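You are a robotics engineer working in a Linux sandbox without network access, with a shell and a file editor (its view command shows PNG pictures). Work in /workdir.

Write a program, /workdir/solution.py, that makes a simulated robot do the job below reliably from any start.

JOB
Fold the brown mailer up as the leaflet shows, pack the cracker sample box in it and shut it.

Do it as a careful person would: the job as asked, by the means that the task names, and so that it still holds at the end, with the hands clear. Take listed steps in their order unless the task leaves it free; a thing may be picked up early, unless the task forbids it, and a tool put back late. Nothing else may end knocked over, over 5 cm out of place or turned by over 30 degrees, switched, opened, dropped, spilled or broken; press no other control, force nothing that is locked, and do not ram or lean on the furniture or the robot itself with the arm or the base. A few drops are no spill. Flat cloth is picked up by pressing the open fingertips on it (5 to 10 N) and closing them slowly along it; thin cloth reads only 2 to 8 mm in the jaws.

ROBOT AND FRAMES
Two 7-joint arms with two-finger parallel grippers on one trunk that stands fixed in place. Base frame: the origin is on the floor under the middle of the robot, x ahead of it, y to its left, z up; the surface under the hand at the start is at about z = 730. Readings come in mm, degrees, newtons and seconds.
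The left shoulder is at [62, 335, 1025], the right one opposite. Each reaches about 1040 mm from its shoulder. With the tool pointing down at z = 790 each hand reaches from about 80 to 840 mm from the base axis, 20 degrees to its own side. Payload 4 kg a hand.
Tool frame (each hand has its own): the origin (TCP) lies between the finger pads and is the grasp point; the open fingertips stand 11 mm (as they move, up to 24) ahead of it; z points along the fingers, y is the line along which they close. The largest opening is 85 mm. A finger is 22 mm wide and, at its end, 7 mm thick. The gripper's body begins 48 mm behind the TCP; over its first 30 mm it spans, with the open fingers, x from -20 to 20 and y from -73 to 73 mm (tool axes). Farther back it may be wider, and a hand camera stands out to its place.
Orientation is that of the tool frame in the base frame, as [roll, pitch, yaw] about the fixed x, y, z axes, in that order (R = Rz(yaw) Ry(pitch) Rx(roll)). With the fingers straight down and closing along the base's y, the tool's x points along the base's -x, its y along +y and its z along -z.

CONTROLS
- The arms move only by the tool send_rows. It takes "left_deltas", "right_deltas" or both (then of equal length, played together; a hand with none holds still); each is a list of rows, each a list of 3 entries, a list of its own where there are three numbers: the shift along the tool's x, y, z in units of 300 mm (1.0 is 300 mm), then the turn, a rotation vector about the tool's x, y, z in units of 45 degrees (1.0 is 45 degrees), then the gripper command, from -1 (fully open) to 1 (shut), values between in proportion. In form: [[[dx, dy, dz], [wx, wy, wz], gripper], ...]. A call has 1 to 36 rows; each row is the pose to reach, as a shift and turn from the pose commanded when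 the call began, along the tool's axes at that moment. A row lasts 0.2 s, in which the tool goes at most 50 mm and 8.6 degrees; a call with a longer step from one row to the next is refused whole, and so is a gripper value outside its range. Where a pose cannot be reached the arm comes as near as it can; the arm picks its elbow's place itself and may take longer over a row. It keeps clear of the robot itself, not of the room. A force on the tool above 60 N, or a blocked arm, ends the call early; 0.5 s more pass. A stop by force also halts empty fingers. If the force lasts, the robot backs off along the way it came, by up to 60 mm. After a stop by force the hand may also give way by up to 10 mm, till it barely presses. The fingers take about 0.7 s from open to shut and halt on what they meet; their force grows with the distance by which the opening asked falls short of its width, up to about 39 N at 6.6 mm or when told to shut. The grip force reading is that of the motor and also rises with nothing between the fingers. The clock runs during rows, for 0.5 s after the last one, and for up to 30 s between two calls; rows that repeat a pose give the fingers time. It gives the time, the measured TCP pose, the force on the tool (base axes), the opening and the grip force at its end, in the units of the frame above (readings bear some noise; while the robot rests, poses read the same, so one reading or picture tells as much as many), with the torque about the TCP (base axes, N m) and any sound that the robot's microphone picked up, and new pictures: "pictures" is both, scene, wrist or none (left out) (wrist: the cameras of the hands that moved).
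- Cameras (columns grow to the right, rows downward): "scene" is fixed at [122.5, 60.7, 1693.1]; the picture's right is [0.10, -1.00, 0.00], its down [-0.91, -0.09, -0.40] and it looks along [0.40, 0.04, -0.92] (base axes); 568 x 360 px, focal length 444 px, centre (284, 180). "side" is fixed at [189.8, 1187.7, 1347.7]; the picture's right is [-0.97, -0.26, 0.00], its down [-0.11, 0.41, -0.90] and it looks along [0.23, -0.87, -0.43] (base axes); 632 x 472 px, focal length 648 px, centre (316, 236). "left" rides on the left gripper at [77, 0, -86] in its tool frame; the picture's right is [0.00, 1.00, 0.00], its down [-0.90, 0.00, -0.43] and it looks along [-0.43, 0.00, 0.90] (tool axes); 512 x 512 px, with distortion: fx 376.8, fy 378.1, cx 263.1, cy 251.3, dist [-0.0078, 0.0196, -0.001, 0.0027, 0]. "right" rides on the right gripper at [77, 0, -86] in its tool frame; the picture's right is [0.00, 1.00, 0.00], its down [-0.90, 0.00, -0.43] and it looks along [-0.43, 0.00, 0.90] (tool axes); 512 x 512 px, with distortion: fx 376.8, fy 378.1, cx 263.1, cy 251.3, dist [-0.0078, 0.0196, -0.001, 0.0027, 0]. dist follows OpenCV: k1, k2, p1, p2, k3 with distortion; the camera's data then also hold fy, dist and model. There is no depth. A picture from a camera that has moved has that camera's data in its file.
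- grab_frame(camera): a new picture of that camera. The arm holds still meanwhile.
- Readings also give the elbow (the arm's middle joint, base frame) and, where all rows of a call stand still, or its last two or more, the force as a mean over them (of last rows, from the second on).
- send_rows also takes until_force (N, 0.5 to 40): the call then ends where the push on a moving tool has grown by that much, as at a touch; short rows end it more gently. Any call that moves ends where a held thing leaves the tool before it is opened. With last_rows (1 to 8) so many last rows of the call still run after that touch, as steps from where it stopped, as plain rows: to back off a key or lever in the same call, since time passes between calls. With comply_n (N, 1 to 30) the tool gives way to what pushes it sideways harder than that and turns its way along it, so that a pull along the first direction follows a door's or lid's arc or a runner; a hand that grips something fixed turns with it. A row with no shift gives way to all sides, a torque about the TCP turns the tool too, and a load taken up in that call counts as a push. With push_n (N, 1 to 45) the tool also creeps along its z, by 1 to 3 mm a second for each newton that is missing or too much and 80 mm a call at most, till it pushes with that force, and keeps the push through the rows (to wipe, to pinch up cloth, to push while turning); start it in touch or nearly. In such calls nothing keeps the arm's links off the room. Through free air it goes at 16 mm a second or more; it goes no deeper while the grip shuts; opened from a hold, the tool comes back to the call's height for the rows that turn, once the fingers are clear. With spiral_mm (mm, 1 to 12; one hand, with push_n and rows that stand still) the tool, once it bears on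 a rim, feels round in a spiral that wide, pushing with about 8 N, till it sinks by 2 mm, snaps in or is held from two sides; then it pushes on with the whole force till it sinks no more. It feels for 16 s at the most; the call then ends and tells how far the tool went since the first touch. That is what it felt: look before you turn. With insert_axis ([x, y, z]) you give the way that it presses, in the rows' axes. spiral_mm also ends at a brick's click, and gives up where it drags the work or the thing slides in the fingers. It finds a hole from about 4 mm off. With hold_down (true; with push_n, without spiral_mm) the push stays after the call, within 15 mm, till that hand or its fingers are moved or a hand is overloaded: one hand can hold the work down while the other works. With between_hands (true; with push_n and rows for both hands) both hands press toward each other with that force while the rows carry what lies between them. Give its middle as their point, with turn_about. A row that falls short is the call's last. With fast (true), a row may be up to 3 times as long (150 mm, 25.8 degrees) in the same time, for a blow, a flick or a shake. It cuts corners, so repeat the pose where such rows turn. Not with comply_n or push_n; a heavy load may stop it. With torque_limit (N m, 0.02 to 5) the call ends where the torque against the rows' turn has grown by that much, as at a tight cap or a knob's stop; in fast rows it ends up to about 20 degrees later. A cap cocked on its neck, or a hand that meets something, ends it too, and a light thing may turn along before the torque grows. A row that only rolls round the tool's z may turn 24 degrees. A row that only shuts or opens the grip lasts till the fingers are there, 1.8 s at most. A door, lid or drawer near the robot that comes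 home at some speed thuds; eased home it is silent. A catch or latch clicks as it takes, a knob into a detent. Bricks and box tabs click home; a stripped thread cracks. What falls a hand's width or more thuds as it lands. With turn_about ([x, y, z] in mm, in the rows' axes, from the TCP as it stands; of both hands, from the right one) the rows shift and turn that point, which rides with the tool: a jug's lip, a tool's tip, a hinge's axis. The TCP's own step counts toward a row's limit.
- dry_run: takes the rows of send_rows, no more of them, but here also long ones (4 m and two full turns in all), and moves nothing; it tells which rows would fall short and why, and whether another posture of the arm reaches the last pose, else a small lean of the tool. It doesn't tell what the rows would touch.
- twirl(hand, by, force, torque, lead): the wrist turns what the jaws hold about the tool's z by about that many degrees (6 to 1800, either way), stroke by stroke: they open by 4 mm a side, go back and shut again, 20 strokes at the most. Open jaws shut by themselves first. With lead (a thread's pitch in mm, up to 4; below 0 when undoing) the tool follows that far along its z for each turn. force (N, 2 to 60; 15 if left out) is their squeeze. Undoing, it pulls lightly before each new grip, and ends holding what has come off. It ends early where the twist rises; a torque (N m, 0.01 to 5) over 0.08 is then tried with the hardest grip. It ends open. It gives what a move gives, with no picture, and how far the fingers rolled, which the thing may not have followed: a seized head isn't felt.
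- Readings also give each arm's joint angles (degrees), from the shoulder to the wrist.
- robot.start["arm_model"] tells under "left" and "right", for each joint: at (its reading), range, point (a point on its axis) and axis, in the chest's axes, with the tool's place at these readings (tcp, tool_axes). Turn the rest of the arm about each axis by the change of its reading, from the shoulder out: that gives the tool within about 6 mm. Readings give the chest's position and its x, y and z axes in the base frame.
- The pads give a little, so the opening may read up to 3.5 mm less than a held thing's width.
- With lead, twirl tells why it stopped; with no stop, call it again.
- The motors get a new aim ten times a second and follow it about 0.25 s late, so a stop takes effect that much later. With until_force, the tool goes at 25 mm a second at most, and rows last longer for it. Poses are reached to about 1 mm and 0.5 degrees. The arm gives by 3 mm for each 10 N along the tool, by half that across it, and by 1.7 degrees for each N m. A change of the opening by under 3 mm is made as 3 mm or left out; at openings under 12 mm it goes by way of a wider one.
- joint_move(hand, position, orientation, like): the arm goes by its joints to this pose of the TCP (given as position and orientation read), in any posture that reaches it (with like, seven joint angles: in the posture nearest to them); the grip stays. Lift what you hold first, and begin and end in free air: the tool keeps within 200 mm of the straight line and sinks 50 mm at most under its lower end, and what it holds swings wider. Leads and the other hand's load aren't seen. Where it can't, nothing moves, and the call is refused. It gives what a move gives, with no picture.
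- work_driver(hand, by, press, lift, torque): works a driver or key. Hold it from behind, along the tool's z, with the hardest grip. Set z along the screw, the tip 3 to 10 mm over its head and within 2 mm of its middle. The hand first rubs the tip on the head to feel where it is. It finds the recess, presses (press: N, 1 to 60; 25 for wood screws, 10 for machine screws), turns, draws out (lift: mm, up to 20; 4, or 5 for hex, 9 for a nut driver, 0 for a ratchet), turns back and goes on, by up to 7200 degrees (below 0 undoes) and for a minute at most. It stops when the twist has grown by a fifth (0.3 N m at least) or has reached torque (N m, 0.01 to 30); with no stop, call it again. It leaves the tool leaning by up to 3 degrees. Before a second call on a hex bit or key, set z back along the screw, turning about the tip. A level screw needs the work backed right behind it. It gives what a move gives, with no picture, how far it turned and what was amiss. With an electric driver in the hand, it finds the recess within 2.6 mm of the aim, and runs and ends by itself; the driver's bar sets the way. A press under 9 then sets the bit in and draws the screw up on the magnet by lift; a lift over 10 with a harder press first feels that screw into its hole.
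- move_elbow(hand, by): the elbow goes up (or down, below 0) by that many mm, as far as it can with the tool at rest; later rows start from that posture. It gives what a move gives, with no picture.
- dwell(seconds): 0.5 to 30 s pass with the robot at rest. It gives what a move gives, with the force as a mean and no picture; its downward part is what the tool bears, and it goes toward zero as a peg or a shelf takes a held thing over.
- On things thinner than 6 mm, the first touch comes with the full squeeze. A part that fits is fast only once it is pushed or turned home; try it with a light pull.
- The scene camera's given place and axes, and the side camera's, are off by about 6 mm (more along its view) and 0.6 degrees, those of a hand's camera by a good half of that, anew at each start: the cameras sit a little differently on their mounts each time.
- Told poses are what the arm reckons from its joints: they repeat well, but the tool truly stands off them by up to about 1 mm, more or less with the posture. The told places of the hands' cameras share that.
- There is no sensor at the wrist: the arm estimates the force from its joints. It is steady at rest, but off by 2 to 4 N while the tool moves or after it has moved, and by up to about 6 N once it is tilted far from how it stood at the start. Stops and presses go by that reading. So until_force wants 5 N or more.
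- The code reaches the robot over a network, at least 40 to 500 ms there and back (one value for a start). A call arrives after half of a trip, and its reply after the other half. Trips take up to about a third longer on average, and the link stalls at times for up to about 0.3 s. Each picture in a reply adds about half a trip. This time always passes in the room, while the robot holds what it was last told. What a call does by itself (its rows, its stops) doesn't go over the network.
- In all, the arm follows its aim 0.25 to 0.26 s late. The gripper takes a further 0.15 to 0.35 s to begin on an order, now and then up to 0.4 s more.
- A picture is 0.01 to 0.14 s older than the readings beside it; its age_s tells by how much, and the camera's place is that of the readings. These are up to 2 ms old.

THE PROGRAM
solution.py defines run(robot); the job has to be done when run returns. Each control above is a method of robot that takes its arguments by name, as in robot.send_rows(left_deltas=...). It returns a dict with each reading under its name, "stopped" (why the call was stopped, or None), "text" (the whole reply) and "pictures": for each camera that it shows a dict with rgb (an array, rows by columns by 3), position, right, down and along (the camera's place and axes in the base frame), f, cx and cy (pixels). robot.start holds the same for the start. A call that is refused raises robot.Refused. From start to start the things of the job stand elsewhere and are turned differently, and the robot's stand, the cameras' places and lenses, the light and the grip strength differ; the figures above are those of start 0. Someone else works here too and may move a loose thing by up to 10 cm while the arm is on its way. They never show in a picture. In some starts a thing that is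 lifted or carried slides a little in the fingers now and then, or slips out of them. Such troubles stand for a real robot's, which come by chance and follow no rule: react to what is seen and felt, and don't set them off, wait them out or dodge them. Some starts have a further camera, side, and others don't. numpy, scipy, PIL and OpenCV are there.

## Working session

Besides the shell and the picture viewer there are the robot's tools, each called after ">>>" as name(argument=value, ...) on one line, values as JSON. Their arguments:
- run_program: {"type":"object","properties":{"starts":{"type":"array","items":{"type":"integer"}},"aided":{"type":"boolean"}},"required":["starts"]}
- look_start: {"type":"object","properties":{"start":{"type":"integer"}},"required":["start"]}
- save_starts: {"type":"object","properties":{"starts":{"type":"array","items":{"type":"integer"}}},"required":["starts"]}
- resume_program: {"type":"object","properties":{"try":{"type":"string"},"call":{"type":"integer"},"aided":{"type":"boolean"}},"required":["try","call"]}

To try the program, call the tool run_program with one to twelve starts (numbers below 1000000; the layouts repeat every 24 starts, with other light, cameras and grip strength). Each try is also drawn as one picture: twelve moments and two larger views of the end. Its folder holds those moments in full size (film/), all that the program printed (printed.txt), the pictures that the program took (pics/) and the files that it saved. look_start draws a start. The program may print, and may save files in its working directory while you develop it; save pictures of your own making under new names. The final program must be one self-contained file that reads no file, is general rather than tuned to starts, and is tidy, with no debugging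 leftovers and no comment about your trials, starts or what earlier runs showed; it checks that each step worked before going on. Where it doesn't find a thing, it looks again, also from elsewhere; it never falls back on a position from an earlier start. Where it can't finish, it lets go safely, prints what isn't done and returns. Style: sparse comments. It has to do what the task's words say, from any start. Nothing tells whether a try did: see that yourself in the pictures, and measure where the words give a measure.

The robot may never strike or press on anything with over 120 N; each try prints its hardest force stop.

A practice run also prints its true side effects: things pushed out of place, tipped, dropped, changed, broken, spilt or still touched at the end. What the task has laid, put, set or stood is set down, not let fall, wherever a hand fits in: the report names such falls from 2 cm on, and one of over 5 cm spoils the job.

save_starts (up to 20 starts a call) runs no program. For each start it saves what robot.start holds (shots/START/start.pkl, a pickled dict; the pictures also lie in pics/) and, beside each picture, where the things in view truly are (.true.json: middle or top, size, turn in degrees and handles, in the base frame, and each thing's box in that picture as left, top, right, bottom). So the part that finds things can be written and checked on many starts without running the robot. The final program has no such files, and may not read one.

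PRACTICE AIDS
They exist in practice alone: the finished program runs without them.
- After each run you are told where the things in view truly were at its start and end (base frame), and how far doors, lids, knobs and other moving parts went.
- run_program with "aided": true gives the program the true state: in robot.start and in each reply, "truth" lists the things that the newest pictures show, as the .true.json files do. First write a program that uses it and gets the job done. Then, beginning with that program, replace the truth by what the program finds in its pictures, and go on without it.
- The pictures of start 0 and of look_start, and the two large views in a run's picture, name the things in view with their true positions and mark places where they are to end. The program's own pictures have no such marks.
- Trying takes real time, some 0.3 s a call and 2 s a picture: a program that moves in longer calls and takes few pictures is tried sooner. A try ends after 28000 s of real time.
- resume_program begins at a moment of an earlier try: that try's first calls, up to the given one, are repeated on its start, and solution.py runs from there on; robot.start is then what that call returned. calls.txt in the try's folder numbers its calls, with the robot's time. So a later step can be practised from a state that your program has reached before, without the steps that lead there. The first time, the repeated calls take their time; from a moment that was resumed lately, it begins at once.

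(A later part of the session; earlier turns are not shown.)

>>> run_program(starts=[842,872,900,925,952,977,1002,1017,1046,1079])

```text
start 842: the program ran to its end; ended at 945 s after 466 calls; force stops 0; side effects: none; picture: runs/060_start842/film.png
truly, at the start (base frame, mm): brown mailer middle [551.0, 104.0, 731.0], turned -44.0 degrees; cracker sample box middle [546.0, -108.0, 744.0], turned -24.0 degrees; brown mailer inside top [553.0, 106.0, 733.0], turned -44.0 degrees; brown mailer left lid wing middle [597.0, 304.0, 731.0], turned to 0.0 degrees (shut 90.0, open 0.0); brown mailer left back ear middle [524.0, 251.0, 731.0], turned to 0.0 degrees (shut 90.0, open 0.0); brown mailer lid middle [672.0, 229.0, 731.0], turned to -0.0 degrees (shut 90.0, open 0.0); brown mailer back wall middle [612.0, 167.0, 731.0], turned to -0.0 degrees (shut 90.0, open 0.0); brown mailer left outer wall middle [461.0, 191.0, 731.0], turned to 0.0 degrees (shut 90.0, open 0.0); brown mailer left wall top middle [440.0, 212.0, 731.0], turned to 0.0 degrees (shut 90.0, open 0.0); brown mailer left inner wall middle [419.0, 232.0, 731.0], turned to 0.0 degrees (shut 90.0, open 0.0); brown mailer tuck flap middle [730.0, 288.0, 731.0], turned to -0.0 degrees (shut 90.0, open 0.0); brown mailer right front ear middle [578.0, -44.0, 731.0], turned to -0.0 degrees (shut 90.0, open 0.0); brown mailer left front ear middle [403.0, 127.0, 731.0], turned to -0.0 degrees (shut 90.0, open 0.0); brown mailer right lid wing middle [750.0, 156.0, 731.0], turned to 0.0 degrees (shut 90.0, open 0.0); brown mailer front wall middle [489.0, 41.0, 731.0], turned to 0.0 degrees (shut 90.0, open 0.0); brown mailer right back ear middle [699.0, 81.0, 731.0], turned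 to 0.0 degrees (shut 90.0, open 0.0)
truly, at the end (base frame, mm): brown mailer middle [520.0, 152.0, 731.0], turned 140.0 degrees; cracker sample box middle [534.0, 142.0, 747.0], turned 141.0 degrees; brown mailer inside top [518.0, 149.0, 733.0], turned 140.0 degrees; brown mailer right wall top middle [447.0, 213.0, 785.0], turned to 83.7 degrees (shut 90.0, open 0.0); brown mailer right front ear middle [470.0, 240.0, 757.0], turned to 89.5 degrees (shut 90.0, open 0.0); brown mailer right lid wing middle [455.0, 208.0, 763.0], turned to 93.6 degrees (shut 90.0, open 0.0); brown mailer right outer wall middle [445.0, 215.0, 758.0], turned to 89.5 degrees (shut 90.0, open 0.0); brown mailer right inner wall middle [450.0, 211.0, 759.0], turned to 95.5 degrees (shut 90.0, open 0.0); brown mailer lid middle [520.0, 152.0, 782.0], turned to 90.9 degrees (shut 90.0, open 0.0); brown mailer right back ear middle [426.0, 187.0, 756.0], turned to 89.5 degrees (shut 90.0, open 0.0); brown mailer front wall middle [560.0, 199.0, 758.0], turned to 89.1 degrees (shut 90.0, open 0.0); brown mailer left wall top middle [593.0, 91.0, 785.0], turned to 78.6 degrees (shut 90.0, open 0.0); brown mailer tuck flap middle [558.0, 197.0, 757.0], turned to 88.6 degrees (shut 90.0, open 0.0); brown mailer left back ear middle [571.0, 65.0, 756.0], turned to 89.6 degrees (shut 90.0, open 0.0); brown mailer back wall middle [481.0, 105.0, 758.0], turned to 91.3 degrees (shut 90.0, open 0.0); brown mailer left lid wing middle [586.0, 97.0, 763.0], turned to 94.1 degrees (shut 90.0, open 0.0)
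truly, parts that move: brown mailer left lid wing turns from 90 (shut) to 0 (open) degrees: 0 at the start, -0.8 to 163 on the way, 94.1 at the end; brown mailer left back ear turns from 90 (shut) to 0 (open) degrees: 0 at the start, -44 to 143.2 on the way, 89.6 at the end; brown mailer lid turns from 90 (shut) to 0 (open) degrees: -0 at the start, -59.6 to 90.9 on the way, 90.9 at the end; brown mailer back wall turns from 90 (shut) to 0 (open) degrees: -0 at the start, -0 to 150.9 on the way, 91.3 at the end; brown mailer left outer wall turns from 90 (shut) to 0 (open) degrees: 0 at the start, 0 to 90.6 on the way, 89.6 at the end; brown mailer left wall top turns from 90 (shut) to 0 (open) degrees: 0 at the start, 0 to 80.4 on the way, 78.6 at the end; brown mailer left inner wall turns from 90 (shut) to 0 (open) degrees: 0 at the start, 0 to 140.3 on the way, 100.5 at the end; brown mailer tuck flap turns from 90 (shut) to 0 (open) degrees: -0 at the start, -8.4 to 143.1 on the way, 88.6 at the end
The cracker box is packed and the mailer is shut.

start 872: the program ran to its end; ended at 964 s after 437 calls; force stops 0; side effects: none; picture: runs/060_start872/film.png
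truly, at the start (base frame, mm): brown mailer middle [540.0, -65.0, 731.0], turned -136.0 degrees; cracker sample box middle [457.0, -319.0, 744.0], turned -17.0 degrees; brown mailer inside top [543.0, -68.0, 733.0], turned -136.0 degrees; brown mailer right lid wing middle [588.0, -266.0, 731.0], turned to 0.0 degrees (shut 90.0, open 0.0); brown mailer front wall middle [479.0, -2.0, 731.0], turned to 0.0 degrees (shut 90.0, open 0.0); brown mailer right back ear middle [514.0, -212.0, 731.0], turned to 0.0 degrees (shut 90.0, open 0.0); brown mailer left front ear middle [567.0, 82.0, 731.0], turned to -0.0 degrees (shut 90.0, open 0.0); brown mailer right front ear middle [392.0, -89.0, 731.0], turned to -0.0 degrees (shut 90.0, open 0.0); brown mailer right inner wall middle [409.0, -194.0, 731.0], turned to 0.0 degrees (shut 90.0, open 0.0); mailer leaflet middle [770.0, -451.0, 863.0], turned -151.0 degrees; brown mailer right wall top middle [430.0, -173.0, 731.0], turned to 0.0 degrees (shut 90.0, open 0.0); brown mailer left outer wall middle [630.0, 22.0, 731.0], turned to 0.0 degrees (shut 90.0, open 0.0); brown mailer right outer wall middle [451.0, -153.0, 731.0], turned to 0.0 degrees (shut 90.0, open 0.0); brown mailer lid middle [662.0, -190.0, 731.0], turned to -0.0 degrees (shut 90.0, open 0.0); brown mailer left wall top middle [651.0, 43.0, 731.0], turned to 0.0 degrees (shut 90.0, open 0.0); brown mailer tuck flap middle [720.0, -249.0, 731.0], turned to -0.0 degrees (shut 90.0, open 0.0)
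truly, at the end (base frame, mm): brown mailer middle [521.0, -149.0, 731.0], turned 40.0 degrees; cracker sample box middle [534.0, -139.0, 747.0], turned -140.0 degrees; brown mailer inside top [519.0, -146.0, 733.0], turned 40.0 degrees; brown mailer left wall top middle [448.0, -210.0, 785.0], turned to 78.6 degrees (shut 90.0, open 0.0); brown mailer left front ear middle [471.0, -237.0, 757.0], turned to 89.5 degrees (shut 90.0, open 0.0); brown mailer left lid wing middle [456.0, -204.0, 763.0], turned to 95.1 degrees (shut 90.0, open 0.0); brown mailer left inner wall middle [451.0, -208.0, 760.0], turned to 100.5 degrees (shut 90.0, open 0.0); brown mailer left outer wall middle [446.0, -212.0, 758.0], turned to 89.6 degrees (shut 90.0, open 0.0); brown mailer lid middle [521.0, -149.0, 782.0], turned to 90.9 degrees (shut 90.0, open 0.0); brown mailer left back ear middle [427.0, -184.0, 756.0], turned to 89.6 degrees (shut 90.0, open 0.0); brown mailer front wall middle [561.0, -196.0, 758.0], turned to 89.2 degrees (shut 90.0, open 0.0); brown mailer right wall top middle [594.0, -88.0, 785.0], turned to 84.8 degrees (shut 90.0, open 0.0); brown mailer tuck flap middle [559.0, -194.0, 757.0], turned to 88.6 degrees (shut 90.0, open 0.0); brown mailer right back ear middle [573.0, -62.0, 756.0], turned to 89.5 degrees (shut 90.0, open 0.0); brown mailer back wall middle [482.0, -102.0, 758.0], turned to 91.3 degrees (shut 90.0, open 0.0); brown mailer right lid wing middle [587.0, -95.0, 763.0], turned to 97.4 degrees (shut 90.0, open 0.0)
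truly, parts that move: brown mailer right lid wing turns from 90 (shut) to 0 (open) degrees: 0 at the start, 0 to 168.4 on the way, 97.4 at the end; brown mailer front wall turns from 90 (shut) to 0 (open) degrees: 0 at the start, 0 to 158.3 on the way, 89.2 at the end; brown mailer right back ear turns from 90 (shut) to 0 (open) degrees: 0 at the start, -44.1 to 142.5 on the way, 89.5 at the end; brown mailer left front ear turns from 90 (shut) to 0 (open) degrees: -0 at the start, -70 to 154.6 on the way, 89.5 at the end; brown mailer right front ear turns from 90 (shut) to 0 (open) degrees: -0 at the start, -70 to 153.5 on the way, 89.5 at the end; brown mailer right inner wall turns from 90 (shut) to 0 (open) degrees: 0 at the start, 0 to 128 on the way, 94.3 at the end; brown mailer right wall top turns from 90 (shut) to 0 (open) degrees: 0 at the start, 0 to 86.6 on the way, 84.8 at the end; brown mailer left outer wall turns from 90 (shut) to 0 (open) degrees: 0 at the start, 0 to 90.6 on the way, 89.6 at the end
The cracker box is packed and the mailer is shut.

start 900: the program ran to its end; ended at 1044 s after 517 calls; force stops 0; side effects: none; picture: runs/060_start900/film.png
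truly, at the start (base frame, mm): brown mailer middle [626.0, 218.0, 731.0], turned -154.0 degrees; cracker sample box middle [539.0, -47.0, 744.0], turned -171.0 degrees; brown mailer inside top [628.0, 214.0, 733.0], turned -154.0 degrees; brown mailer right lid wing middle [609.0, 12.0, 731.0], turned to 0.0 degrees (shut 90.0, open 0.0); brown mailer front wall middle [587.0, 296.0, 731.0], turned to 0.0 degrees (shut 90.0, open 0.0); brown mailer right back ear middle [555.0, 86.0, 731.0], turned to 0.0 degrees (shut 90.0, open 0.0); brown mailer right front ear middle [478.0, 241.0, 731.0], turned to -0.0 degrees (shut 90.0, open 0.0); brown mailer left front ear middle [697.0, 350.0, 731.0], turned to -0.0 degrees (shut 90.0, open 0.0); brown mailer tuck flap middle [741.0, -13.0, 731.0], turned to -0.0 degrees (shut 90.0, open 0.0); brown mailer lid middle [704.0, 62.0, 731.0], turned to -0.0 degrees (shut 90.0, open 0.0); brown mailer right outer wall middle [514.0, 162.0, 731.0], turned to 0.0 degrees (shut 90.0, open 0.0); brown mailer right inner wall middle [461.0, 136.0, 731.0], turned to 0.0 degrees (shut 90.0, open 0.0); brown mailer right wall top middle [487.0, 149.0, 731.0], turned to 0.0 degrees (shut 90.0, open 0.0); brown mailer left outer wall middle [738.0, 273.0, 731.0], turned to 0.0 degrees (shut 90.0, open 0.0); brown mailer left wall top middle [765.0, 287.0, 731.0], turned to 0.0 degrees (shut 90.0, open 0.0); brown mailer back wall middle [665.0, 139.0, 731.0], turned to -0.0 degrees (shut 90.0, open 0.0)
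truly, at the end (base frame, mm): brown mailer middle [492.0, -60.0, 731.0], turned 50.0 degrees; cracker sample box middle [484.0, -73.0, 747.0], turned 52.0 degrees; brown mailer inside top [489.0, -58.0, 733.0], turned 50.0 degrees; brown mailer left wall top middle [431.0, -133.0, 785.0], turned to 78.8 degrees (shut 90.0, open 0.0); brown mailer left front ear middle [457.0, -155.0, 757.0], turned to 89.5 degrees (shut 90.0, open 0.0); brown mailer left lid wing middle [437.0, -126.0, 763.0], turned to 94.0 degrees (shut 90.0, open 0.0); brown mailer left inner wall middle [433.0, -130.0, 760.0], turned to 100.2 degrees (shut 90.0, open 0.0); brown mailer left outer wall middle [428.0, -135.0, 758.0], turned to 89.6 degrees (shut 90.0, open 0.0); brown mailer right wall top middle [554.0, 12.0, 785.0], turned to 79.0 degrees (shut 90.0, open 0.0); brown mailer lid middle [492.0, -60.0, 782.0], turned to 90.8 degrees (shut 90.0, open 0.0); brown mailer left back ear middle [405.0, -111.0, 756.0], turned to 89.6 degrees (shut 90.0, open 0.0); brown mailer right back ear middle [528.0, 34.0, 756.0], turned to 89.6 degrees (shut 90.0, open 0.0); brown mailer front wall middle [539.0, -101.0, 758.0], turned to 89.1 degrees (shut 90.0, open 0.0); brown mailer tuck flap middle [537.0, -99.0, 757.0], turned to 88.7 degrees (shut 90.0, open 0.0); brown mailer right lid wing middle [548.0, 4.0, 763.0], turned to 95.5 degrees (shut 90.0, open 0.0); brown mailer back wall middle [446.0, -21.0, 758.0], turned to 91.4 degrees (shut 90.0, open 0.0)
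truly, parts that move: brown mailer right lid wing turns from 90 (shut) to 0 (open) degrees: 0 at the start, 0 to 166.8 on the way, 95.5 at the end; brown mailer front wall turns from 90 (shut) to 0 (open) degrees: 0 at the start, 0 to 152 on the way, 89.1 at the end; brown mailer right back ear turns from 90 (shut) to 0 (open) degrees: 0 at the start, -55.8 to 142.3 on the way, 89.6 at the end; brown mailer right front ear turns from 90 (shut) to 0 (open) degrees: -0 at the start, -49 to 151.5 on the way, 89.5 at the end; brown mailer left front ear turns from 90 (shut) to 0 (open) degrees: -0 at the start, -49 to 153.9 on the way, 89.5 at the end; brown mailer tuck flap turns from 90 (shut) to 0 (open) degrees: -0 at the start, -8.8 to 141.8 on the way, 88.7 at the end; brown mailer lid turns from 90 (shut) to 0 (open) degrees: -0 at the start, -63.5 to 90.8 on the way, 90.8 at the end; brown mailer right outer wall turns from 90 (shut) to 0 (open) degrees: 0 at the start, 0 to 90.6 on the way, 89.6 at the end
The cracker box is packed and the mailer is shut.

start 925: the program ran to its end; ended at 1009 s after 539 calls; force stops 0; side effects: none; picture: runs/060_start925/film.png
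truly, at the start (base frame, mm): brown mailer middle [623.0, -104.0, 731.0], turned -47.0 degrees; cracker sample box middle [462.0, -280.0, 744.0], turned 89.0 degrees; brown mailer inside top [626.0, -101.0, 733.0], turned -47.0 degrees; mailer leaflet middle [702.0, -466.0, 863.0], turned -150.0 degrees; brown mailer left inner wall middle [496.0, 30.0, 731.0], turned to 0.0 degrees (shut 90.0, open 0.0); brown mailer left wall top middle [516.0, 9.0, 731.0], turned to 0.0 degrees (shut 90.0, open 0.0); brown mailer left back ear middle [602.0, 44.0, 731.0], turned to 0.0 degrees (shut 90.0, open 0.0); brown mailer left outer wall middle [537.0, -13.0, 731.0], turned to 0.0 degrees (shut 90.0, open 0.0); brown mailer left lid wing middle [678.0, 94.0, 731.0], turned to 0.0 degrees (shut 90.0, open 0.0); brown mailer right front ear middle [643.0, -252.0, 731.0], turned to -0.0 degrees (shut 90.0, open 0.0); brown mailer left front ear middle [476.0, -75.0, 731.0], turned to -0.0 degrees (shut 90.0, open 0.0); brown mailer back wall middle [687.0, -44.0, 731.0], turned to -0.0 degrees (shut 90.0, open 0.0); brown mailer lid middle [750.0, 16.0, 731.0], turned to -0.0 degrees (shut 90.0, open 0.0); brown mailer front wall middle [559.0, -164.0, 731.0], turned to 0.0 degrees (shut 90.0, open 0.0); brown mailer right inner wall middle [749.0, -238.0, 731.0], turned to 0.0 degrees (shut 90.0, open 0.0); brown mailer right wall top middle [729.0, -217.0, 731.0], turned to 0.0 degrees (shut 90.0, open 0.0)
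truly, at the end (base frame, mm): brown mailer middle [492.0, -61.0, 731.0], turned 50.0 degrees; cracker sample box middle [502.0, -50.0, 747.0], turned -127.0 degrees; brown mailer inside top [489.0, -59.0, 733.0], turned 50.0 degrees; brown mailer left wall top middle [431.0, -135.0, 785.0], turned to 78.8 degrees (shut 90.0, open 0.0); brown mailer left front ear middle [458.0, -157.0, 757.0], turned to 89.5 degrees (shut 90.0, open 0.0); brown mailer left lid wing middle [438.0, -128.0, 763.0], turned to 95.1 degrees (shut 90.0, open 0.0); brown mailer left inner wall middle [433.0, -132.0, 760.0], turned to 100.3 degrees (shut 90.0, open 0.0); brown mailer left outer wall middle [429.0, -137.0, 758.0], turned to 89.6 degrees (shut 90.0, open 0.0); brown mailer right wall top middle [553.0, 12.0, 785.0], turned to 86.6 degrees (shut 90.0, open 0.0); brown mailer lid middle [492.0, -61.0, 782.0], turned to 90.8 degrees (shut 90.0, open 0.0); brown mailer left back ear middle [405.0, -113.0, 756.0], turned to 89.6 degrees (shut 90.0, open 0.0); brown mailer right back ear middle [527.0, 33.0, 756.0], turned to 89.6 degrees (shut 90.0, open 0.0); brown mailer front wall middle [539.0, -101.0, 758.0], turned to 89.0 degrees (shut 90.0, open 0.0); brown mailer tuck flap middle [537.0, -99.0, 757.0], turned to 88.8 degrees (shut 90.0, open 0.0); brown mailer right lid wing middle [547.0, 4.0, 763.0], turned to 94.8 degrees (shut 90.0, open 0.0); brown mailer back wall middle [445.0, -22.0, 758.0], turned to 91.4 degrees (shut 90.0, open 0.0)
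truly, parts that move: brown mailer left inner wall turns from 90 (shut) to 0 (open) degrees: 0 at the start, 0 to 140.3 on the way, 100.3 at the end; brown mailer left wall top turns from 90 (shut) to 0 (open) degrees: 0 at the start, 0 to 80.3 on the way, 78.8 at the end; brown mailer left back ear turns from 90 (shut) to 0 (open) degrees: 0 at the start, -48.4 to 142.6 on the way, 89.6 at the end; brown mailer left outer wall turns from 90 (shut) to 0 (open) degrees: 0 at the start, 0 to 90.6 on the way, 89.6 at the end; brown mailer left lid wing turns from 90 (shut) to 0 (open) degrees: 0 at the start, 0 to 164.9 on the way, 95.1 at the end; brown mailer right front ear turns from 90 (shut) to 0 (open) degrees: -0 at the start, -71.5 to 150.5 on the way, 89.5 at the end; brown mailer left front ear turns from 90 (shut) to 0 (open) degrees: -0 at the start, -71.5 to 153.4 on the way, 89.5 at the end; brown mailer back wall turns from 90 (shut) to 0 (open) degrees: -0 at the start, -0 to 152.1 on the way, 91.4 at the end
The cracker box is packed and the mailer is shut.

start 952: the program ran to its end; ended at 822 s after 475 calls; force stops 0; side effects: none; picture: runs/060_start952/film.png
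truly, at the start (base frame, mm): brown mailer middle [543.0, 148.0, 731.0], turned -44.0 degrees; cracker sample box middle [643.0, -156.0, 744.0], turned -42.0 degrees; brown mailer inside top [546.0, 150.0, 733.0], turned -44.0 degrees; brown mailer left lid wing middle [590.0, 348.0, 731.0], turned to 0.0 degrees (shut 90.0, open 0.0); brown mailer left back ear middle [516.0, 295.0, 731.0], turned to 0.0 degrees (shut 90.0, open 0.0); brown mailer lid middle [665.0, 272.0, 731.0], turned to -0.0 degrees (shut 90.0, open 0.0); brown mailer left wall top middle [432.0, 256.0, 731.0], turned to 0.0 degrees (shut 90.0, open 0.0); brown mailer left outer wall middle [454.0, 235.0, 731.0], turned to 0.0 degrees (shut 90.0, open 0.0); brown mailer left inner wall middle [411.0, 276.0, 731.0], turned to 0.0 degrees (shut 90.0, open 0.0); brown mailer back wall middle [605.0, 211.0, 731.0], turned to -0.0 degrees (shut 90.0, open 0.0); brown mailer tuck flap middle [723.0, 332.0, 731.0], turned to -0.0 degrees (shut 90.0, open 0.0); brown mailer right front ear middle [570.0, 0.0, 731.0], turned to -0.0 degrees (shut 90.0, open 0.0); brown mailer front wall middle [482.0, 85.0, 731.0], turned to 0.0 degrees (shut 90.0, open 0.0); brown mailer left front ear middle [395.0, 171.0, 731.0], turned to -0.0 degrees (shut 90.0, open 0.0); brown mailer right lid wing middle [742.0, 199.0, 731.0], turned to 0.0 degrees (shut 90.0, open 0.0); brown mailer right outer wall middle [632.0, 60.0, 731.0], turned to 0.0 degrees (shut 90.0, open 0.0)
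truly, at the end (base frame, mm): brown mailer middle [551.0, -150.0, 731.0], turned 40.0 degrees; cracker sample box middle [736.0, -191.0, 744.0], turned -42.0 degrees; brown mailer inside top [549.0, -147.0, 733.0], turned 40.0 degrees; brown mailer tuck flap middle [463.0, -45.0, 906.0], turned to -1.1 degrees (shut 90.0, open 0.0); brown mailer right lid wing middle [572.0, -9.0, 837.0], turned to 0.0 degrees (shut 90.0, open 0.0); brown mailer lid middle [491.0, -78.0, 836.0], turned to -31.0 degrees (shut 90.0, open 0.0); brown mailer left lid wing middle [409.0, -146.0, 837.0], turned to -0.0 degrees (shut 90.0, open 0.0); brown mailer left wall top middle [478.0, -211.0, 785.0], turned to 78.9 degrees (shut 90.0, open 0.0); brown mailer left front ear middle [500.0, -237.0, 757.0], turned to 89.5 degrees (shut 90.0, open 0.0); brown mailer left inner wall middle [481.0, -209.0, 760.0], turned to 100.2 degrees (shut 90.0, open 0.0); brown mailer left outer wall middle [476.0, -213.0, 758.0], turned to 89.6 degrees (shut 90.0, open 0.0); brown mailer left back ear middle [456.0, -184.0, 757.0], turned to 89.5 degrees (shut 90.0, open 0.0); brown mailer front wall middle [591.0, -197.0, 758.0], turned to 90.2 degrees (shut 90.0, open 0.0); brown mailer right wall top middle [624.0, -89.0, 785.0], turned to 80.0 degrees (shut 90.0, open 0.0); brown mailer back wall middle [511.0, -102.0, 758.0], turned to 89.5 degrees (shut 90.0, open 0.0); brown mailer right back ear middle [602.0, -62.0, 757.0], turned to 89.5 degrees (shut 90.0, open 0.0)
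truly, parts that move: brown mailer left lid wing turns from 90 (shut) to 0 (open) degrees: 0 at the start, 0 to 0 on the way, -0 at the end; brown mailer left back ear turns from 90 (shut) to 0 (open) degrees: 0 at the start, -53 to 140.4 on the way, 89.5 at the end; brown mailer lid turns from 90 (shut) to 0 (open) degrees: -0 at the start, -63 to 56.8 on the way, -31 at the end; brown mailer left wall top turns from 90 (shut) to 0 (open) degrees: 0 at the start, 0 to 80.5 on the way, 78.9 at the end; brown mailer left outer wall turns from 90 (shut) to 0 (open) degrees: 0 at the start, 0 to 90.6 on the way, 89.6 at the end; brown mailer left inner wall turns from 90 (shut) to 0 (open) degrees: 0 at the start, 0 to 139.5 on the way, 100.2 at the end; brown mailer back wall turns from 90 (shut) to 0 (open) degrees: -0 at the start, -0 to 153.3 on the way, 89.5 at the end; brown mailer tuck flap turns from 90 (shut) to 0 (open) degrees: -0 at the start, -8.8 to 6.4 on the way, -1.1 at the end
Stopped: could not pack the cracker box. Not done: pack the cracker box, bend the right wing in, bend the left wing in, bend the tuck flap in, shut the lid.

start 977: the program ran to its end; ended at 859 s after 440 calls; force stops 0; side effects: none; picture: runs/060_start977/film.png
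truly, at the start (base frame, mm): brown mailer middle [370.0, 137.0, 731.0], turned -132.0 degrees; cracker sample box middle [349.0, -134.0, 744.0], turned 156.0 degrees; brown mailer inside top [373.0, 135.0, 733.0], turned -132.0 degrees; brown mailer right lid wing middle [429.0, -60.0, 731.0], turned to 0.0 degrees (shut 90.0, open 0.0); brown mailer left inner wall middle [494.0, 273.0, 731.0], turned to 0.0 degrees (shut 90.0, open 0.0); brown mailer left wall top middle [474.0, 252.0, 731.0], turned to 0.0 degrees (shut 90.0, open 0.0); brown mailer left outer wall middle [454.0, 230.0, 731.0], turned to 0.0 degrees (shut 90.0, open 0.0); brown mailer right back ear middle [352.0, -11.0, 731.0], turned to 0.0 degrees (shut 90.0, open 0.0); brown mailer tuck flap middle [560.0, -36.0, 731.0], turned to -0.0 degrees (shut 90.0, open 0.0); brown mailer left front ear middle [388.0, 286.0, 731.0], turned to -0.0 degrees (shut 90.0, open 0.0); brown mailer lid middle [499.0, 20.0, 731.0], turned to -0.0 degrees (shut 90.0, open 0.0); brown mailer left back ear middle [516.0, 169.0, 731.0], turned to 0.0 degrees (shut 90.0, open 0.0); brown mailer back wall middle [435.0, 78.0, 731.0], turned to -0.0 degrees (shut 90.0, open 0.0); brown mailer front wall middle [305.0, 196.0, 731.0], turned to 0.0 degrees (shut 90.0, open 0.0); brown mailer right wall top middle [265.0, 23.0, 731.0], turned to 0.0 degrees (shut 90.0, open 0.0); brown mailer right outer wall middle [286.0, 45.0, 731.0], turned to 0.0 degrees (shut 90.0, open 0.0)
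truly, at the end (base frame, mm): brown mailer middle [520.0, 153.0, 731.0], turned 140.0 degrees; cracker sample box middle [513.0, 163.0, 747.0], turned -40.0 degrees; brown mailer inside top [518.0, 150.0, 733.0], turned 140.0 degrees; brown mailer right wall top middle [447.0, 214.0, 785.0], turned to 78.7 degrees (shut 90.0, open 0.0); brown mailer right front ear middle [470.0, 241.0, 757.0], turned to 89.5 degrees (shut 90.0, open 0.0); brown mailer right lid wing middle [456.0, 208.0, 763.0], turned to 96.0 degrees (shut 90.0, open 0.0); brown mailer right inner wall middle [450.0, 212.0, 760.0], turned to 100.4 degrees (shut 90.0, open 0.0); brown mailer right outer wall middle [445.0, 216.0, 758.0], turned to 89.6 degrees (shut 90.0, open 0.0); brown mailer lid middle [520.0, 153.0, 782.0], turned to 90.9 degrees (shut 90.0, open 0.0); brown mailer right back ear middle [426.0, 188.0, 756.0], turned to 89.6 degrees (shut 90.0, open 0.0); brown mailer front wall middle [560.0, 200.0, 758.0], turned to 89.1 degrees (shut 90.0, open 0.0); brown mailer tuck flap middle [558.0, 198.0, 757.0], turned to 88.7 degrees (shut 90.0, open 0.0); brown mailer left wall top middle [593.0, 92.0, 785.0], turned to 78.4 degrees (shut 90.0, open 0.0); brown mailer left back ear middle [572.0, 66.0, 756.0], turned to 89.6 degrees (shut 90.0, open 0.0); brown mailer back wall middle [481.0, 106.0, 758.0], turned to 91.3 degrees (shut 90.0, open 0.0); brown mailer left lid wing middle [586.0, 99.0, 763.0], turned to 95.7 degrees (shut 90.0, open 0.0)
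truly, parts that move: brown mailer right lid wing turns from 90 (shut) to 0 (open) degrees: 0 at the start, -0.1 to 165.9 on the way, 96 at the end; brown mailer left inner wall turns from 90 (shut) to 0 (open) degrees: 0 at the start, 0 to 139.8 on the way, 100.6 at the end; brown mailer left wall top turns from 90 (shut) to 0 (open) degrees: 0 at the start, 0 to 80.3 on the way, 78.4 at the end; brown mailer left outer wall turns from 90 (shut) to 0 (open) degrees: 0 at the start, 0 to 90.6 on the way, 89.6 at the end; brown mailer right back ear turns from 90 (shut) to 0 (open) degrees: 0 at the start, -68.9 to 146.5 on the way, 89.6 at the end; brown mailer tuck flap turns from 90 (shut) to 0 (open) degrees: -0 at the start, -9 to 142.5 on the way, 88.7 at the end; brown mailer left front ear turns from 90 (shut) to 0 (open) degrees: -0 at the start, -70.1 to 148.9 on the way, 89.5 at the end; brown mailer lid turns from 90 (shut) to 0 (open) degrees: -0 at the start, -68.1 to 90.9 on the way, 90.9 at the end
The cracker box is packed and the mailer is shut.

start 1002: the program ran to its end; ended at 832 s after 436 calls; force stops 1, the hardest at 65 N; side effects: none; picture: runs/060_start1002/film.png
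truly, at the start (base frame, mm): brown mailer middle [573.0, 89.0, 731.0], turned -156.0 degrees; cracker sample box middle [411.0, -115.0, 744.0], turned -116.0 degrees; brown mailer inside top [575.0, 85.0, 733.0], turned -156.0 degrees; brown mailer right lid wing middle [548.0, -115.0, 731.0], turned to 0.0 degrees (shut 90.0, open 0.0); brown mailer right back ear middle [497.0, -40.0, 731.0], turned to 0.0 degrees (shut 90.0, open 0.0); brown mailer lid middle [644.0, -70.0, 731.0], turned to -0.0 degrees (shut 90.0, open 0.0); brown mailer tuck flap middle [678.0, -146.0, 731.0], turned to -0.0 degrees (shut 90.0, open 0.0); brown mailer front wall middle [537.0, 169.0, 731.0], turned to 0.0 degrees (shut 90.0, open 0.0); brown mailer back wall middle [609.0, 9.0, 731.0], turned to -0.0 degrees (shut 90.0, open 0.0); brown mailer right front ear middle [426.0, 119.0, 731.0], turned to -0.0 degrees (shut 90.0, open 0.0); brown mailer right wall top middle [432.0, 26.0, 731.0], turned to 0.0 degrees (shut 90.0, open 0.0); brown mailer right inner wall middle [405.0, 14.0, 731.0], turned to 0.0 degrees (shut 90.0, open 0.0); brown mailer right outer wall middle [459.0, 38.0, 731.0], turned to 0.0 degrees (shut 90.0, open 0.0); mailer leaflet middle [814.0, -232.0, 863.0], turned -129.0 degrees; brown mailer left front ear middle [649.0, 218.0, 731.0], turned to -0.0 degrees (shut 90.0, open 0.0); brown mailer left lid wing middle [742.0, -29.0, 731.0], turned to 0.0 degrees (shut 90.0, open 0.0)
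truly, at the end (base frame, mm): brown mailer middle [489.0, -63.0, 731.0], turned 49.0 degrees; cracker sample box middle [479.0, -75.0, 747.0], turned 49.0 degrees; brown mailer inside top [486.0, -60.0, 733.0], turned 49.0 degrees; brown mailer left wall top middle [427.0, -135.0, 785.0], turned to 78.6 degrees (shut 90.0, open 0.0); brown mailer left front ear middle [453.0, -158.0, 757.0], turned to 89.5 degrees (shut 90.0, open 0.0); brown mailer left lid wing middle [434.0, -128.0, 763.0], turned to 95.7 degrees (shut 90.0, open 0.0); brown mailer left inner wall middle [429.0, -132.0, 760.0], turned to 100.5 degrees (shut 90.0, open 0.0); brown mailer left outer wall middle [424.0, -138.0, 758.0], turned to 89.6 degrees (shut 90.0, open 0.0); brown mailer right wall top middle [551.0, 9.0, 785.0], turned to 81.5 degrees (shut 90.0, open 0.0); brown mailer lid middle [488.0, -63.0, 782.0], turned to 90.9 degrees (shut 90.0, open 0.0); brown mailer left back ear middle [401.0, -113.0, 756.0], turned to 89.6 degrees (shut 90.0, open 0.0); brown mailer right back ear middle [525.0, 31.0, 756.0], turned to 89.6 degrees (shut 90.0, open 0.0); brown mailer front wall middle [536.0, -103.0, 758.0], turned to 89.1 degrees (shut 90.0, open 0.0); brown mailer tuck flap middle [533.0, -101.0, 757.0], turned to 88.7 degrees (shut 90.0, open 0.0); brown mailer right lid wing middle [545.0, 1.0, 763.0], turned to 94.5 degrees (shut 90.0, open 0.0); brown mailer back wall middle [442.0, -23.0, 758.0], turned to 91.3 degrees (shut 90.0, open 0.0)
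truly, parts that move: brown mailer right lid wing turns from 90 (shut) to 0 (open) degrees: 0 at the start, 0 to 163.4 on the way, 94.5 at the end; brown mailer right back ear turns from 90 (shut) to 0 (open) degrees: 0 at the start, -44.8 to 144.6 on the way, 89.6 at the end; brown mailer lid turns from 90 (shut) to 0 (open) degrees: -0 at the start, -61.8 to 90.9 on the way, 90.9 at the end; brown mailer tuck flap turns from 90 (shut) to 0 (open) degrees: -0 at the start, -8 to 140.4 on the way, 88.7 at the end; brown mailer front wall turns from 90 (shut) to 0 (open) degrees: 0 at the start, 0 to 154.3 on the way, 89.1 at the end; brown mailer back wall turns from 90 (shut) to 0 (open) degrees: -0 at the start, -0 to 151.1 on the way, 91.3 at the end; brown mailer right front ear turns from 90 (shut) to 0 (open) degrees: -0 at the start, -57.2 to 149 on the way, 89.5 at the end; brown mailer right wall top turns from 90 (shut) to 0 (open) degrees: 0 at the start, 0 to 83.4 on the way, 81.5 at the end
The cracker box is packed and the mailer is shut.

start 1017: the program ran to its end; ended at 904 s after 454 calls; force stops 0; side effects: none; picture: runs/060_start1017/film.png
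truly, at the start (base frame, mm): brown mailer middle [625.0, -137.0, 731.0], turned -56.0 degrees; cracker sample box middle [498.0, -302.0, 744.0], turned 136.0 degrees; brown mailer inside top [628.0, -135.0, 733.0], turned -56.0 degrees; mailer leaflet middle [740.0, -426.0, 863.0], turned -153.0 degrees; brown mailer right front ear middle [621.0, -287.0, 731.0], turned to -0.0 degrees (shut 90.0, open 0.0); brown mailer left inner wall middle [523.0, 16.0, 731.0], turned to 0.0 degrees (shut 90.0, open 0.0); brown mailer left wall top middle [539.0, -9.0, 731.0], turned to 0.0 degrees (shut 90.0, open 0.0); brown mailer left outer wall middle [555.0, -33.0, 731.0], turned to 0.0 degrees (shut 90.0, open 0.0); brown mailer left front ear middle [485.0, -84.0, 731.0], turned to -0.0 degrees (shut 90.0, open 0.0); brown mailer right inner wall middle [727.0, -290.0, 731.0], turned to 0.0 degrees (shut 90.0, open 0.0); brown mailer left back ear middle [629.0, 12.0, 731.0], turned to 0.0 degrees (shut 90.0, open 0.0); brown mailer right wall top middle [711.0, -266.0, 731.0], turned to 0.0 degrees (shut 90.0, open 0.0); brown mailer right outer wall middle [694.0, -241.0, 731.0], turned to 0.0 degrees (shut 90.0, open 0.0); brown mailer front wall middle [552.0, -186.0, 731.0], turned to 0.0 degrees (shut 90.0, open 0.0); brown mailer left lid wing middle [712.0, 49.0, 731.0], turned to 0.0 degrees (shut 90.0, open 0.0); brown mailer back wall middle [698.0, -88.0, 731.0], turned to -0.0 degrees (shut 90.0, open 0.0)
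truly, at the end (base frame, mm): brown mailer middle [489.0, -60.0, 731.0], turned 50.0 degrees; cracker sample box middle [481.0, -73.0, 747.0], turned 49.0 degrees; brown mailer inside top [486.0, -57.0, 733.0], turned 50.0 degrees; brown mailer left wall top middle [428.0, -133.0, 785.0], turned to 78.2 degrees (shut 90.0, open 0.0); brown mailer left front ear middle [455.0, -155.0, 757.0], turned to 89.5 degrees (shut 90.0, open 0.0); brown mailer left lid wing middle [435.0, -126.0, 763.0], turned to 93.7 degrees (shut 90.0, open 0.0); brown mailer left inner wall middle [430.0, -130.0, 760.0], turned to 100.8 degrees (shut 90.0, open 0.0); brown mailer left outer wall middle [426.0, -135.0, 758.0], turned to 89.6 degrees (shut 90.0, open 0.0); brown mailer right wall top middle [549.0, 14.0, 785.0], turned to 84.6 degrees (shut 90.0, open 0.0); brown mailer lid middle [488.0, -60.0, 782.0], turned to 90.8 degrees (shut 90.0, open 0.0); brown mailer left back ear middle [402.0, -111.0, 756.0], turned to 89.6 degrees (shut 90.0, open 0.0); brown mailer right back ear middle [523.0, 35.0, 756.0], turned to 89.5 degrees (shut 90.0, open 0.0); brown mailer front wall middle [536.0, -99.0, 758.0], turned to 89.0 degrees (shut 90.0, open 0.0); brown mailer tuck flap middle [534.0, -97.0, 757.0], turned to 88.7 degrees (shut 90.0, open 0.0); brown mailer right lid wing middle [543.0, 5.0, 763.0], turned to 96.7 degrees (shut 90.0, open 0.0); brown mailer right inner wall middle [547.0, 11.0, 759.0], turned to 94.6 degrees (shut 90.0, open 0.0)
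truly, parts that move: brown mailer right front ear turns from 90 (shut) to 0 (open) degrees: -0 at the start, -71.1 to 154.9 on the way, 89.5 at the end; brown mailer left inner wall turns from 90 (shut) to 0 (open) degrees: 0 at the start, 0 to 140.7 on the way, 100.8 at the end; brown mailer left wall top turns from 90 (shut) to 0 (open) degrees: 0 at the start, 0 to 80.2 on the way, 78.2 at the end; brown mailer left outer wall turns from 90 (shut) to 0 (open) degrees: 0 at the start, 0 to 90.6 on the way, 89.6 at the end; brown mailer left front ear turns from 90 (shut) to 0 (open) degrees: -0 at the start, -71.1 to 153.8 on the way, 89.5 at the end; brown mailer right inner wall turns from 90 (shut) to 0 (open) degrees: 0 at the start, 0 to 127.4 on the way, 94.6 at the end; brown mailer left back ear turns from 90 (shut) to 0 (open) degrees: 0 at the start, -44.3 to 142.3 on the way, 89.6 at the end; brown mailer right wall top turns from 90 (shut) to 0 (open) degrees: 0 at the start, 0 to 86.5 on the way, 84.6 at the end
The cracker box is packed and the mailer is shut.

start 1046: the program ran to its end; ended at 1076 s after 491 calls; force stops 0; side effects: none; picture: runs/060_start1046/film.png
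truly, at the start (base frame, mm): brown mailer middle [611.0, 295.0, 731.0], turned -131.0 degrees; cracker sample box middle [519.0, -44.0, 744.0], turned 177.0 degrees; brown mailer inside top [614.0, 292.0, 733.0], turned -131.0 degrees; brown mailer front wall middle [545.0, 353.0, 731.0], turned to 0.0 degrees (shut 90.0, open 0.0); brown mailer left front ear middle [627.0, 444.0, 731.0], turned to -0.0 degrees (shut 90.0, open 0.0); brown mailer right front ear middle [465.0, 260.0, 731.0], turned to -0.0 degrees (shut 90.0, open 0.0); brown mailer right lid wing middle [673.0, 99.0, 731.0], turned to 0.0 degrees (shut 90.0, open 0.0); brown mailer left outer wall middle [694.0, 389.0, 731.0], turned to 0.0 degrees (shut 90.0, open 0.0); brown mailer right back ear middle [596.0, 146.0, 731.0], turned to 0.0 degrees (shut 90.0, open 0.0); brown mailer right inner wall middle [490.0, 157.0, 731.0], turned to 0.0 degrees (shut 90.0, open 0.0); brown mailer left wall top middle [713.0, 411.0, 731.0], turned to 0.0 degrees (shut 90.0, open 0.0); brown mailer right outer wall middle [529.0, 201.0, 731.0], turned to 0.0 degrees (shut 90.0, open 0.0); brown mailer right wall top middle [509.0, 179.0, 731.0], turned to 0.0 degrees (shut 90.0, open 0.0); brown mailer left inner wall middle [733.0, 433.0, 731.0], turned to 0.0 degrees (shut 90.0, open 0.0); mailer leaflet middle [891.0, -51.0, 863.0], turned -123.0 degrees; brown mailer back wall middle [677.0, 237.0, 731.0], turned to -0.0 degrees (shut 90.0, open 0.0)
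truly, at the end (base frame, mm): brown mailer middle [493.0, 65.0, 731.0], turned 130.0 degrees; cracker sample box middle [486.0, 76.0, 747.0], turned -53.0 degrees; brown mailer inside top [490.0, 62.0, 733.0], turned 130.0 degrees; brown mailer right wall top middle [431.0, 137.0, 785.0], turned to 79.1 degrees (shut 90.0, open 0.0); brown mailer right front ear middle [458.0, 160.0, 757.0], turned to 89.5 degrees (shut 90.0, open 0.0); brown mailer right lid wing middle [438.0, 130.0, 763.0], turned to 95.9 degrees (shut 90.0, open 0.0); brown mailer right inner wall middle [434.0, 134.0, 760.0], turned to 100.0 degrees (shut 90.0, open 0.0); brown mailer right outer wall middle [429.0, 140.0, 758.0], turned to 89.6 degrees (shut 90.0, open 0.0); brown mailer left wall top middle [554.0, -8.0, 785.0], turned to 78.7 degrees (shut 90.0, open 0.0); brown mailer lid middle [492.0, 64.0, 782.0], turned to 90.8 degrees (shut 90.0, open 0.0); brown mailer right back ear middle [406.0, 116.0, 756.0], turned to 89.6 degrees (shut 90.0, open 0.0); brown mailer left back ear middle [528.0, -30.0, 756.0], turned to 89.6 degrees (shut 90.0, open 0.0); brown mailer front wall middle [540.0, 104.0, 758.0], turned to 89.1 degrees (shut 90.0, open 0.0); brown mailer tuck flap middle [538.0, 103.0, 757.0], turned to 88.7 degrees (shut 90.0, open 0.0); brown mailer left lid wing middle [549.0, 0.0, 763.0], turned to 93.7 degrees (shut 90.0, open 0.0); brown mailer left inner wall middle [552.0, -5.0, 760.0], turned to 100.4 degrees (shut 90.0, open 0.0)
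truly, parts that move: brown mailer front wall turns from 90 (shut) to 0 (open) degrees: 0 at the start, 0 to 153.8 on the way, 89.1 at the end; brown mailer left front ear turns from 90 (shut) to 0 (open) degrees: -0 at the start, -55.4 to 150.4 on the way, 89.5 at the end; brown mailer right front ear turns from 90 (shut) to 0 (open) degrees: -0 at the start, -55.4 to 150.2 on the way, 89.5 at the end; brown mailer right lid wing turns from 90 (shut) to 0 (open) degrees: 0 at the start, 0 to 165.5 on the way, 95.9 at the end; brown mailer left outer wall turns from 90 (shut) to 0 (open) degrees: 0 at the start, 0 to 90.6 on the way, 89.6 at the end; brown mailer right back ear turns from 90 (shut) to 0 (open) degrees: 0 at the start, -52 to 144.4 on the way, 89.6 at the end; brown mailer right inner wall turns from 90 (shut) to 0 (open) degrees: 0 at the start, 0 to 136.4 on the way, 100 at the end; brown mailer left wall top turns from 90 (shut) to 0 (open) degrees: 0 at the start, 0 to 80.4 on the way, 78.7 at the end
The cracker box is packed and the mailer is shut.

start 1079: the program ran to its end; ended at 157 s after 79 calls; force stops 0; side effects: sample box on the floor; picture: runs/060_start1079/film.png
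truly, at the start (base frame, mm): brown mailer middle [574.0, 232.0, 731.0], turned -123.0 degrees; cracker sample box middle [613.0, -67.0, 744.0], turned -31.0 degrees; brown mailer inside top [578.0, 230.0, 733.0], turned -123.0 degrees; brown mailer left front ear middle [569.0, 382.0, 731.0], turned to -0.0 degrees (shut 90.0, open 0.0); brown mailer front wall middle [501.0, 280.0, 731.0], turned to 0.0 degrees (shut 90.0, open 0.0); brown mailer left outer wall middle [643.0, 337.0, 731.0], turned to 0.0 degrees (shut 90.0, open 0.0); brown mailer left wall top middle [659.0, 362.0, 731.0], turned to 0.0 degrees (shut 90.0, open 0.0); brown mailer left inner wall middle [675.0, 386.0, 731.0], turned to 0.0 degrees (shut 90.0, open 0.0); brown mailer right front ear middle [435.0, 178.0, 731.0], turned to -0.0 degrees (shut 90.0, open 0.0); brown mailer left back ear middle [714.0, 287.0, 731.0], turned to 0.0 degrees (shut 90.0, open 0.0); brown mailer back wall middle [648.0, 184.0, 731.0], turned to -0.0 degrees (shut 90.0, open 0.0); brown mailer right outer wall middle [506.0, 128.0, 731.0], turned to 0.0 degrees (shut 90.0, open 0.0); brown mailer right wall top middle [489.0, 103.0, 731.0], turned to 0.0 degrees (shut 90.0, open 0.0); brown mailer right inner wall middle [473.0, 78.0, 731.0], turned to 0.0 degrees (shut 90.0, open 0.0); brown mailer right back ear middle [580.0, 83.0, 731.0], turned to 0.0 degrees (shut 90.0, open 0.0); brown mailer left lid wing middle [780.0, 225.0, 731.0], turned to 0.0 degrees (shut 90.0, open 0.0)
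truly, at the end (base frame, mm): brown mailer middle [574.0, 232.0, 731.0], turned -123.0 degrees; cracker sample box middle [223.0, -520.0, 14.0], turned -145.0 degrees; brown mailer inside top [578.0, 230.0, 733.0], turned -123.0 degrees; brown mailer right inner wall middle [473.0, 78.0, 731.0], turned to 0.0 degrees (shut 90.0, open 0.0); brown mailer right wall top middle [489.0, 103.0, 731.0], turned to 0.0 degrees (shut 90.0, open 0.0); brown mailer left front ear middle [569.0, 382.0, 731.0], turned to -0.0 degrees (shut 90.0, open 0.0); brown mailer right back ear middle [580.0, 83.0, 731.0], turned to 0.0 degrees (shut 90.0, open 0.0); brown mailer right outer wall middle [506.0, 128.0, 731.0], turned to 0.0 degrees (shut 90.0, open 0.0); brown mailer left inner wall middle [675.0, 386.0, 731.0], turned to 0.0 degrees (shut 90.0, open 0.0); brown mailer left wall top middle [659.0, 362.0, 731.0], turned to 0.0 degrees (shut 90.0, open 0.0); brown mailer left outer wall middle [643.0, 337.0, 731.0], turned to 0.0 degrees (shut 90.0, open 0.0); brown mailer right front ear middle [435.0, 178.0, 731.0], turned to -0.0 degrees (shut 90.0, open 0.0); brown mailer right lid wing middle [663.0, 47.0, 731.0], turned to 0.0 degrees (shut 90.0, open 0.0); brown mailer front wall middle [501.0, 280.0, 731.0], turned to 0.0 degrees (shut 90.0, open 0.0); brown mailer left back ear middle [714.0, 287.0, 731.0], turned to 0.0 degrees (shut 90.0, open 0.0); brown mailer back wall middle [648.0, 184.0, 731.0], turned to -0.0 degrees (shut 90.0, open 0.0)
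truly, parts that move: brown mailer left front ear turns from 90 (shut) to 0 (open) degrees: -0 at the start, -0 to -0 on the way, -0 at the end; brown mailer front wall turns from 90 (shut) to 0 (open) degrees: 0 at the start, 0 to 0 on the way, 0 at the end; brown mailer left outer wall turns from 90 (shut) to 0 (open) degrees: 0 at the start, 0 to 0 on the way, 0 at the end; brown mailer left wall top turns from 90 (shut) to 0 (open) degrees: 0 at the start, 0 to 0 on the way, 0 at the end; brown mailer left inner wall turns from 90 (shut) to 0 (open) degrees: 0 at the start, 0 to 0 on the way, 0 at the end; brown mailer right front ear turns from 90 (shut) to 0 (open) degrees: -0 at the start, -0 to -0 on the way, -0 at the end; brown mailer left back ear turns from 90 (shut) to 0 (open) degrees: 0 at the start, 0 to 0 on the way, 0 at the end; brown mailer back wall turns from 90 (shut) to 0 (open) degrees: -0 at the start, -0 to -0 on the way, -0 at the end
Stopped: the cracker box was not found. Not done: fold the front wall up, lift the lid off the table, fold the back wall up, turn the right ears in, turn the left ears in, roll the right wall over and lock it, roll the left wall over and lock it, pack the cracker box, bend the right wing in, bend the left wing in, bend the tuck flap in, shut the lid.
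```

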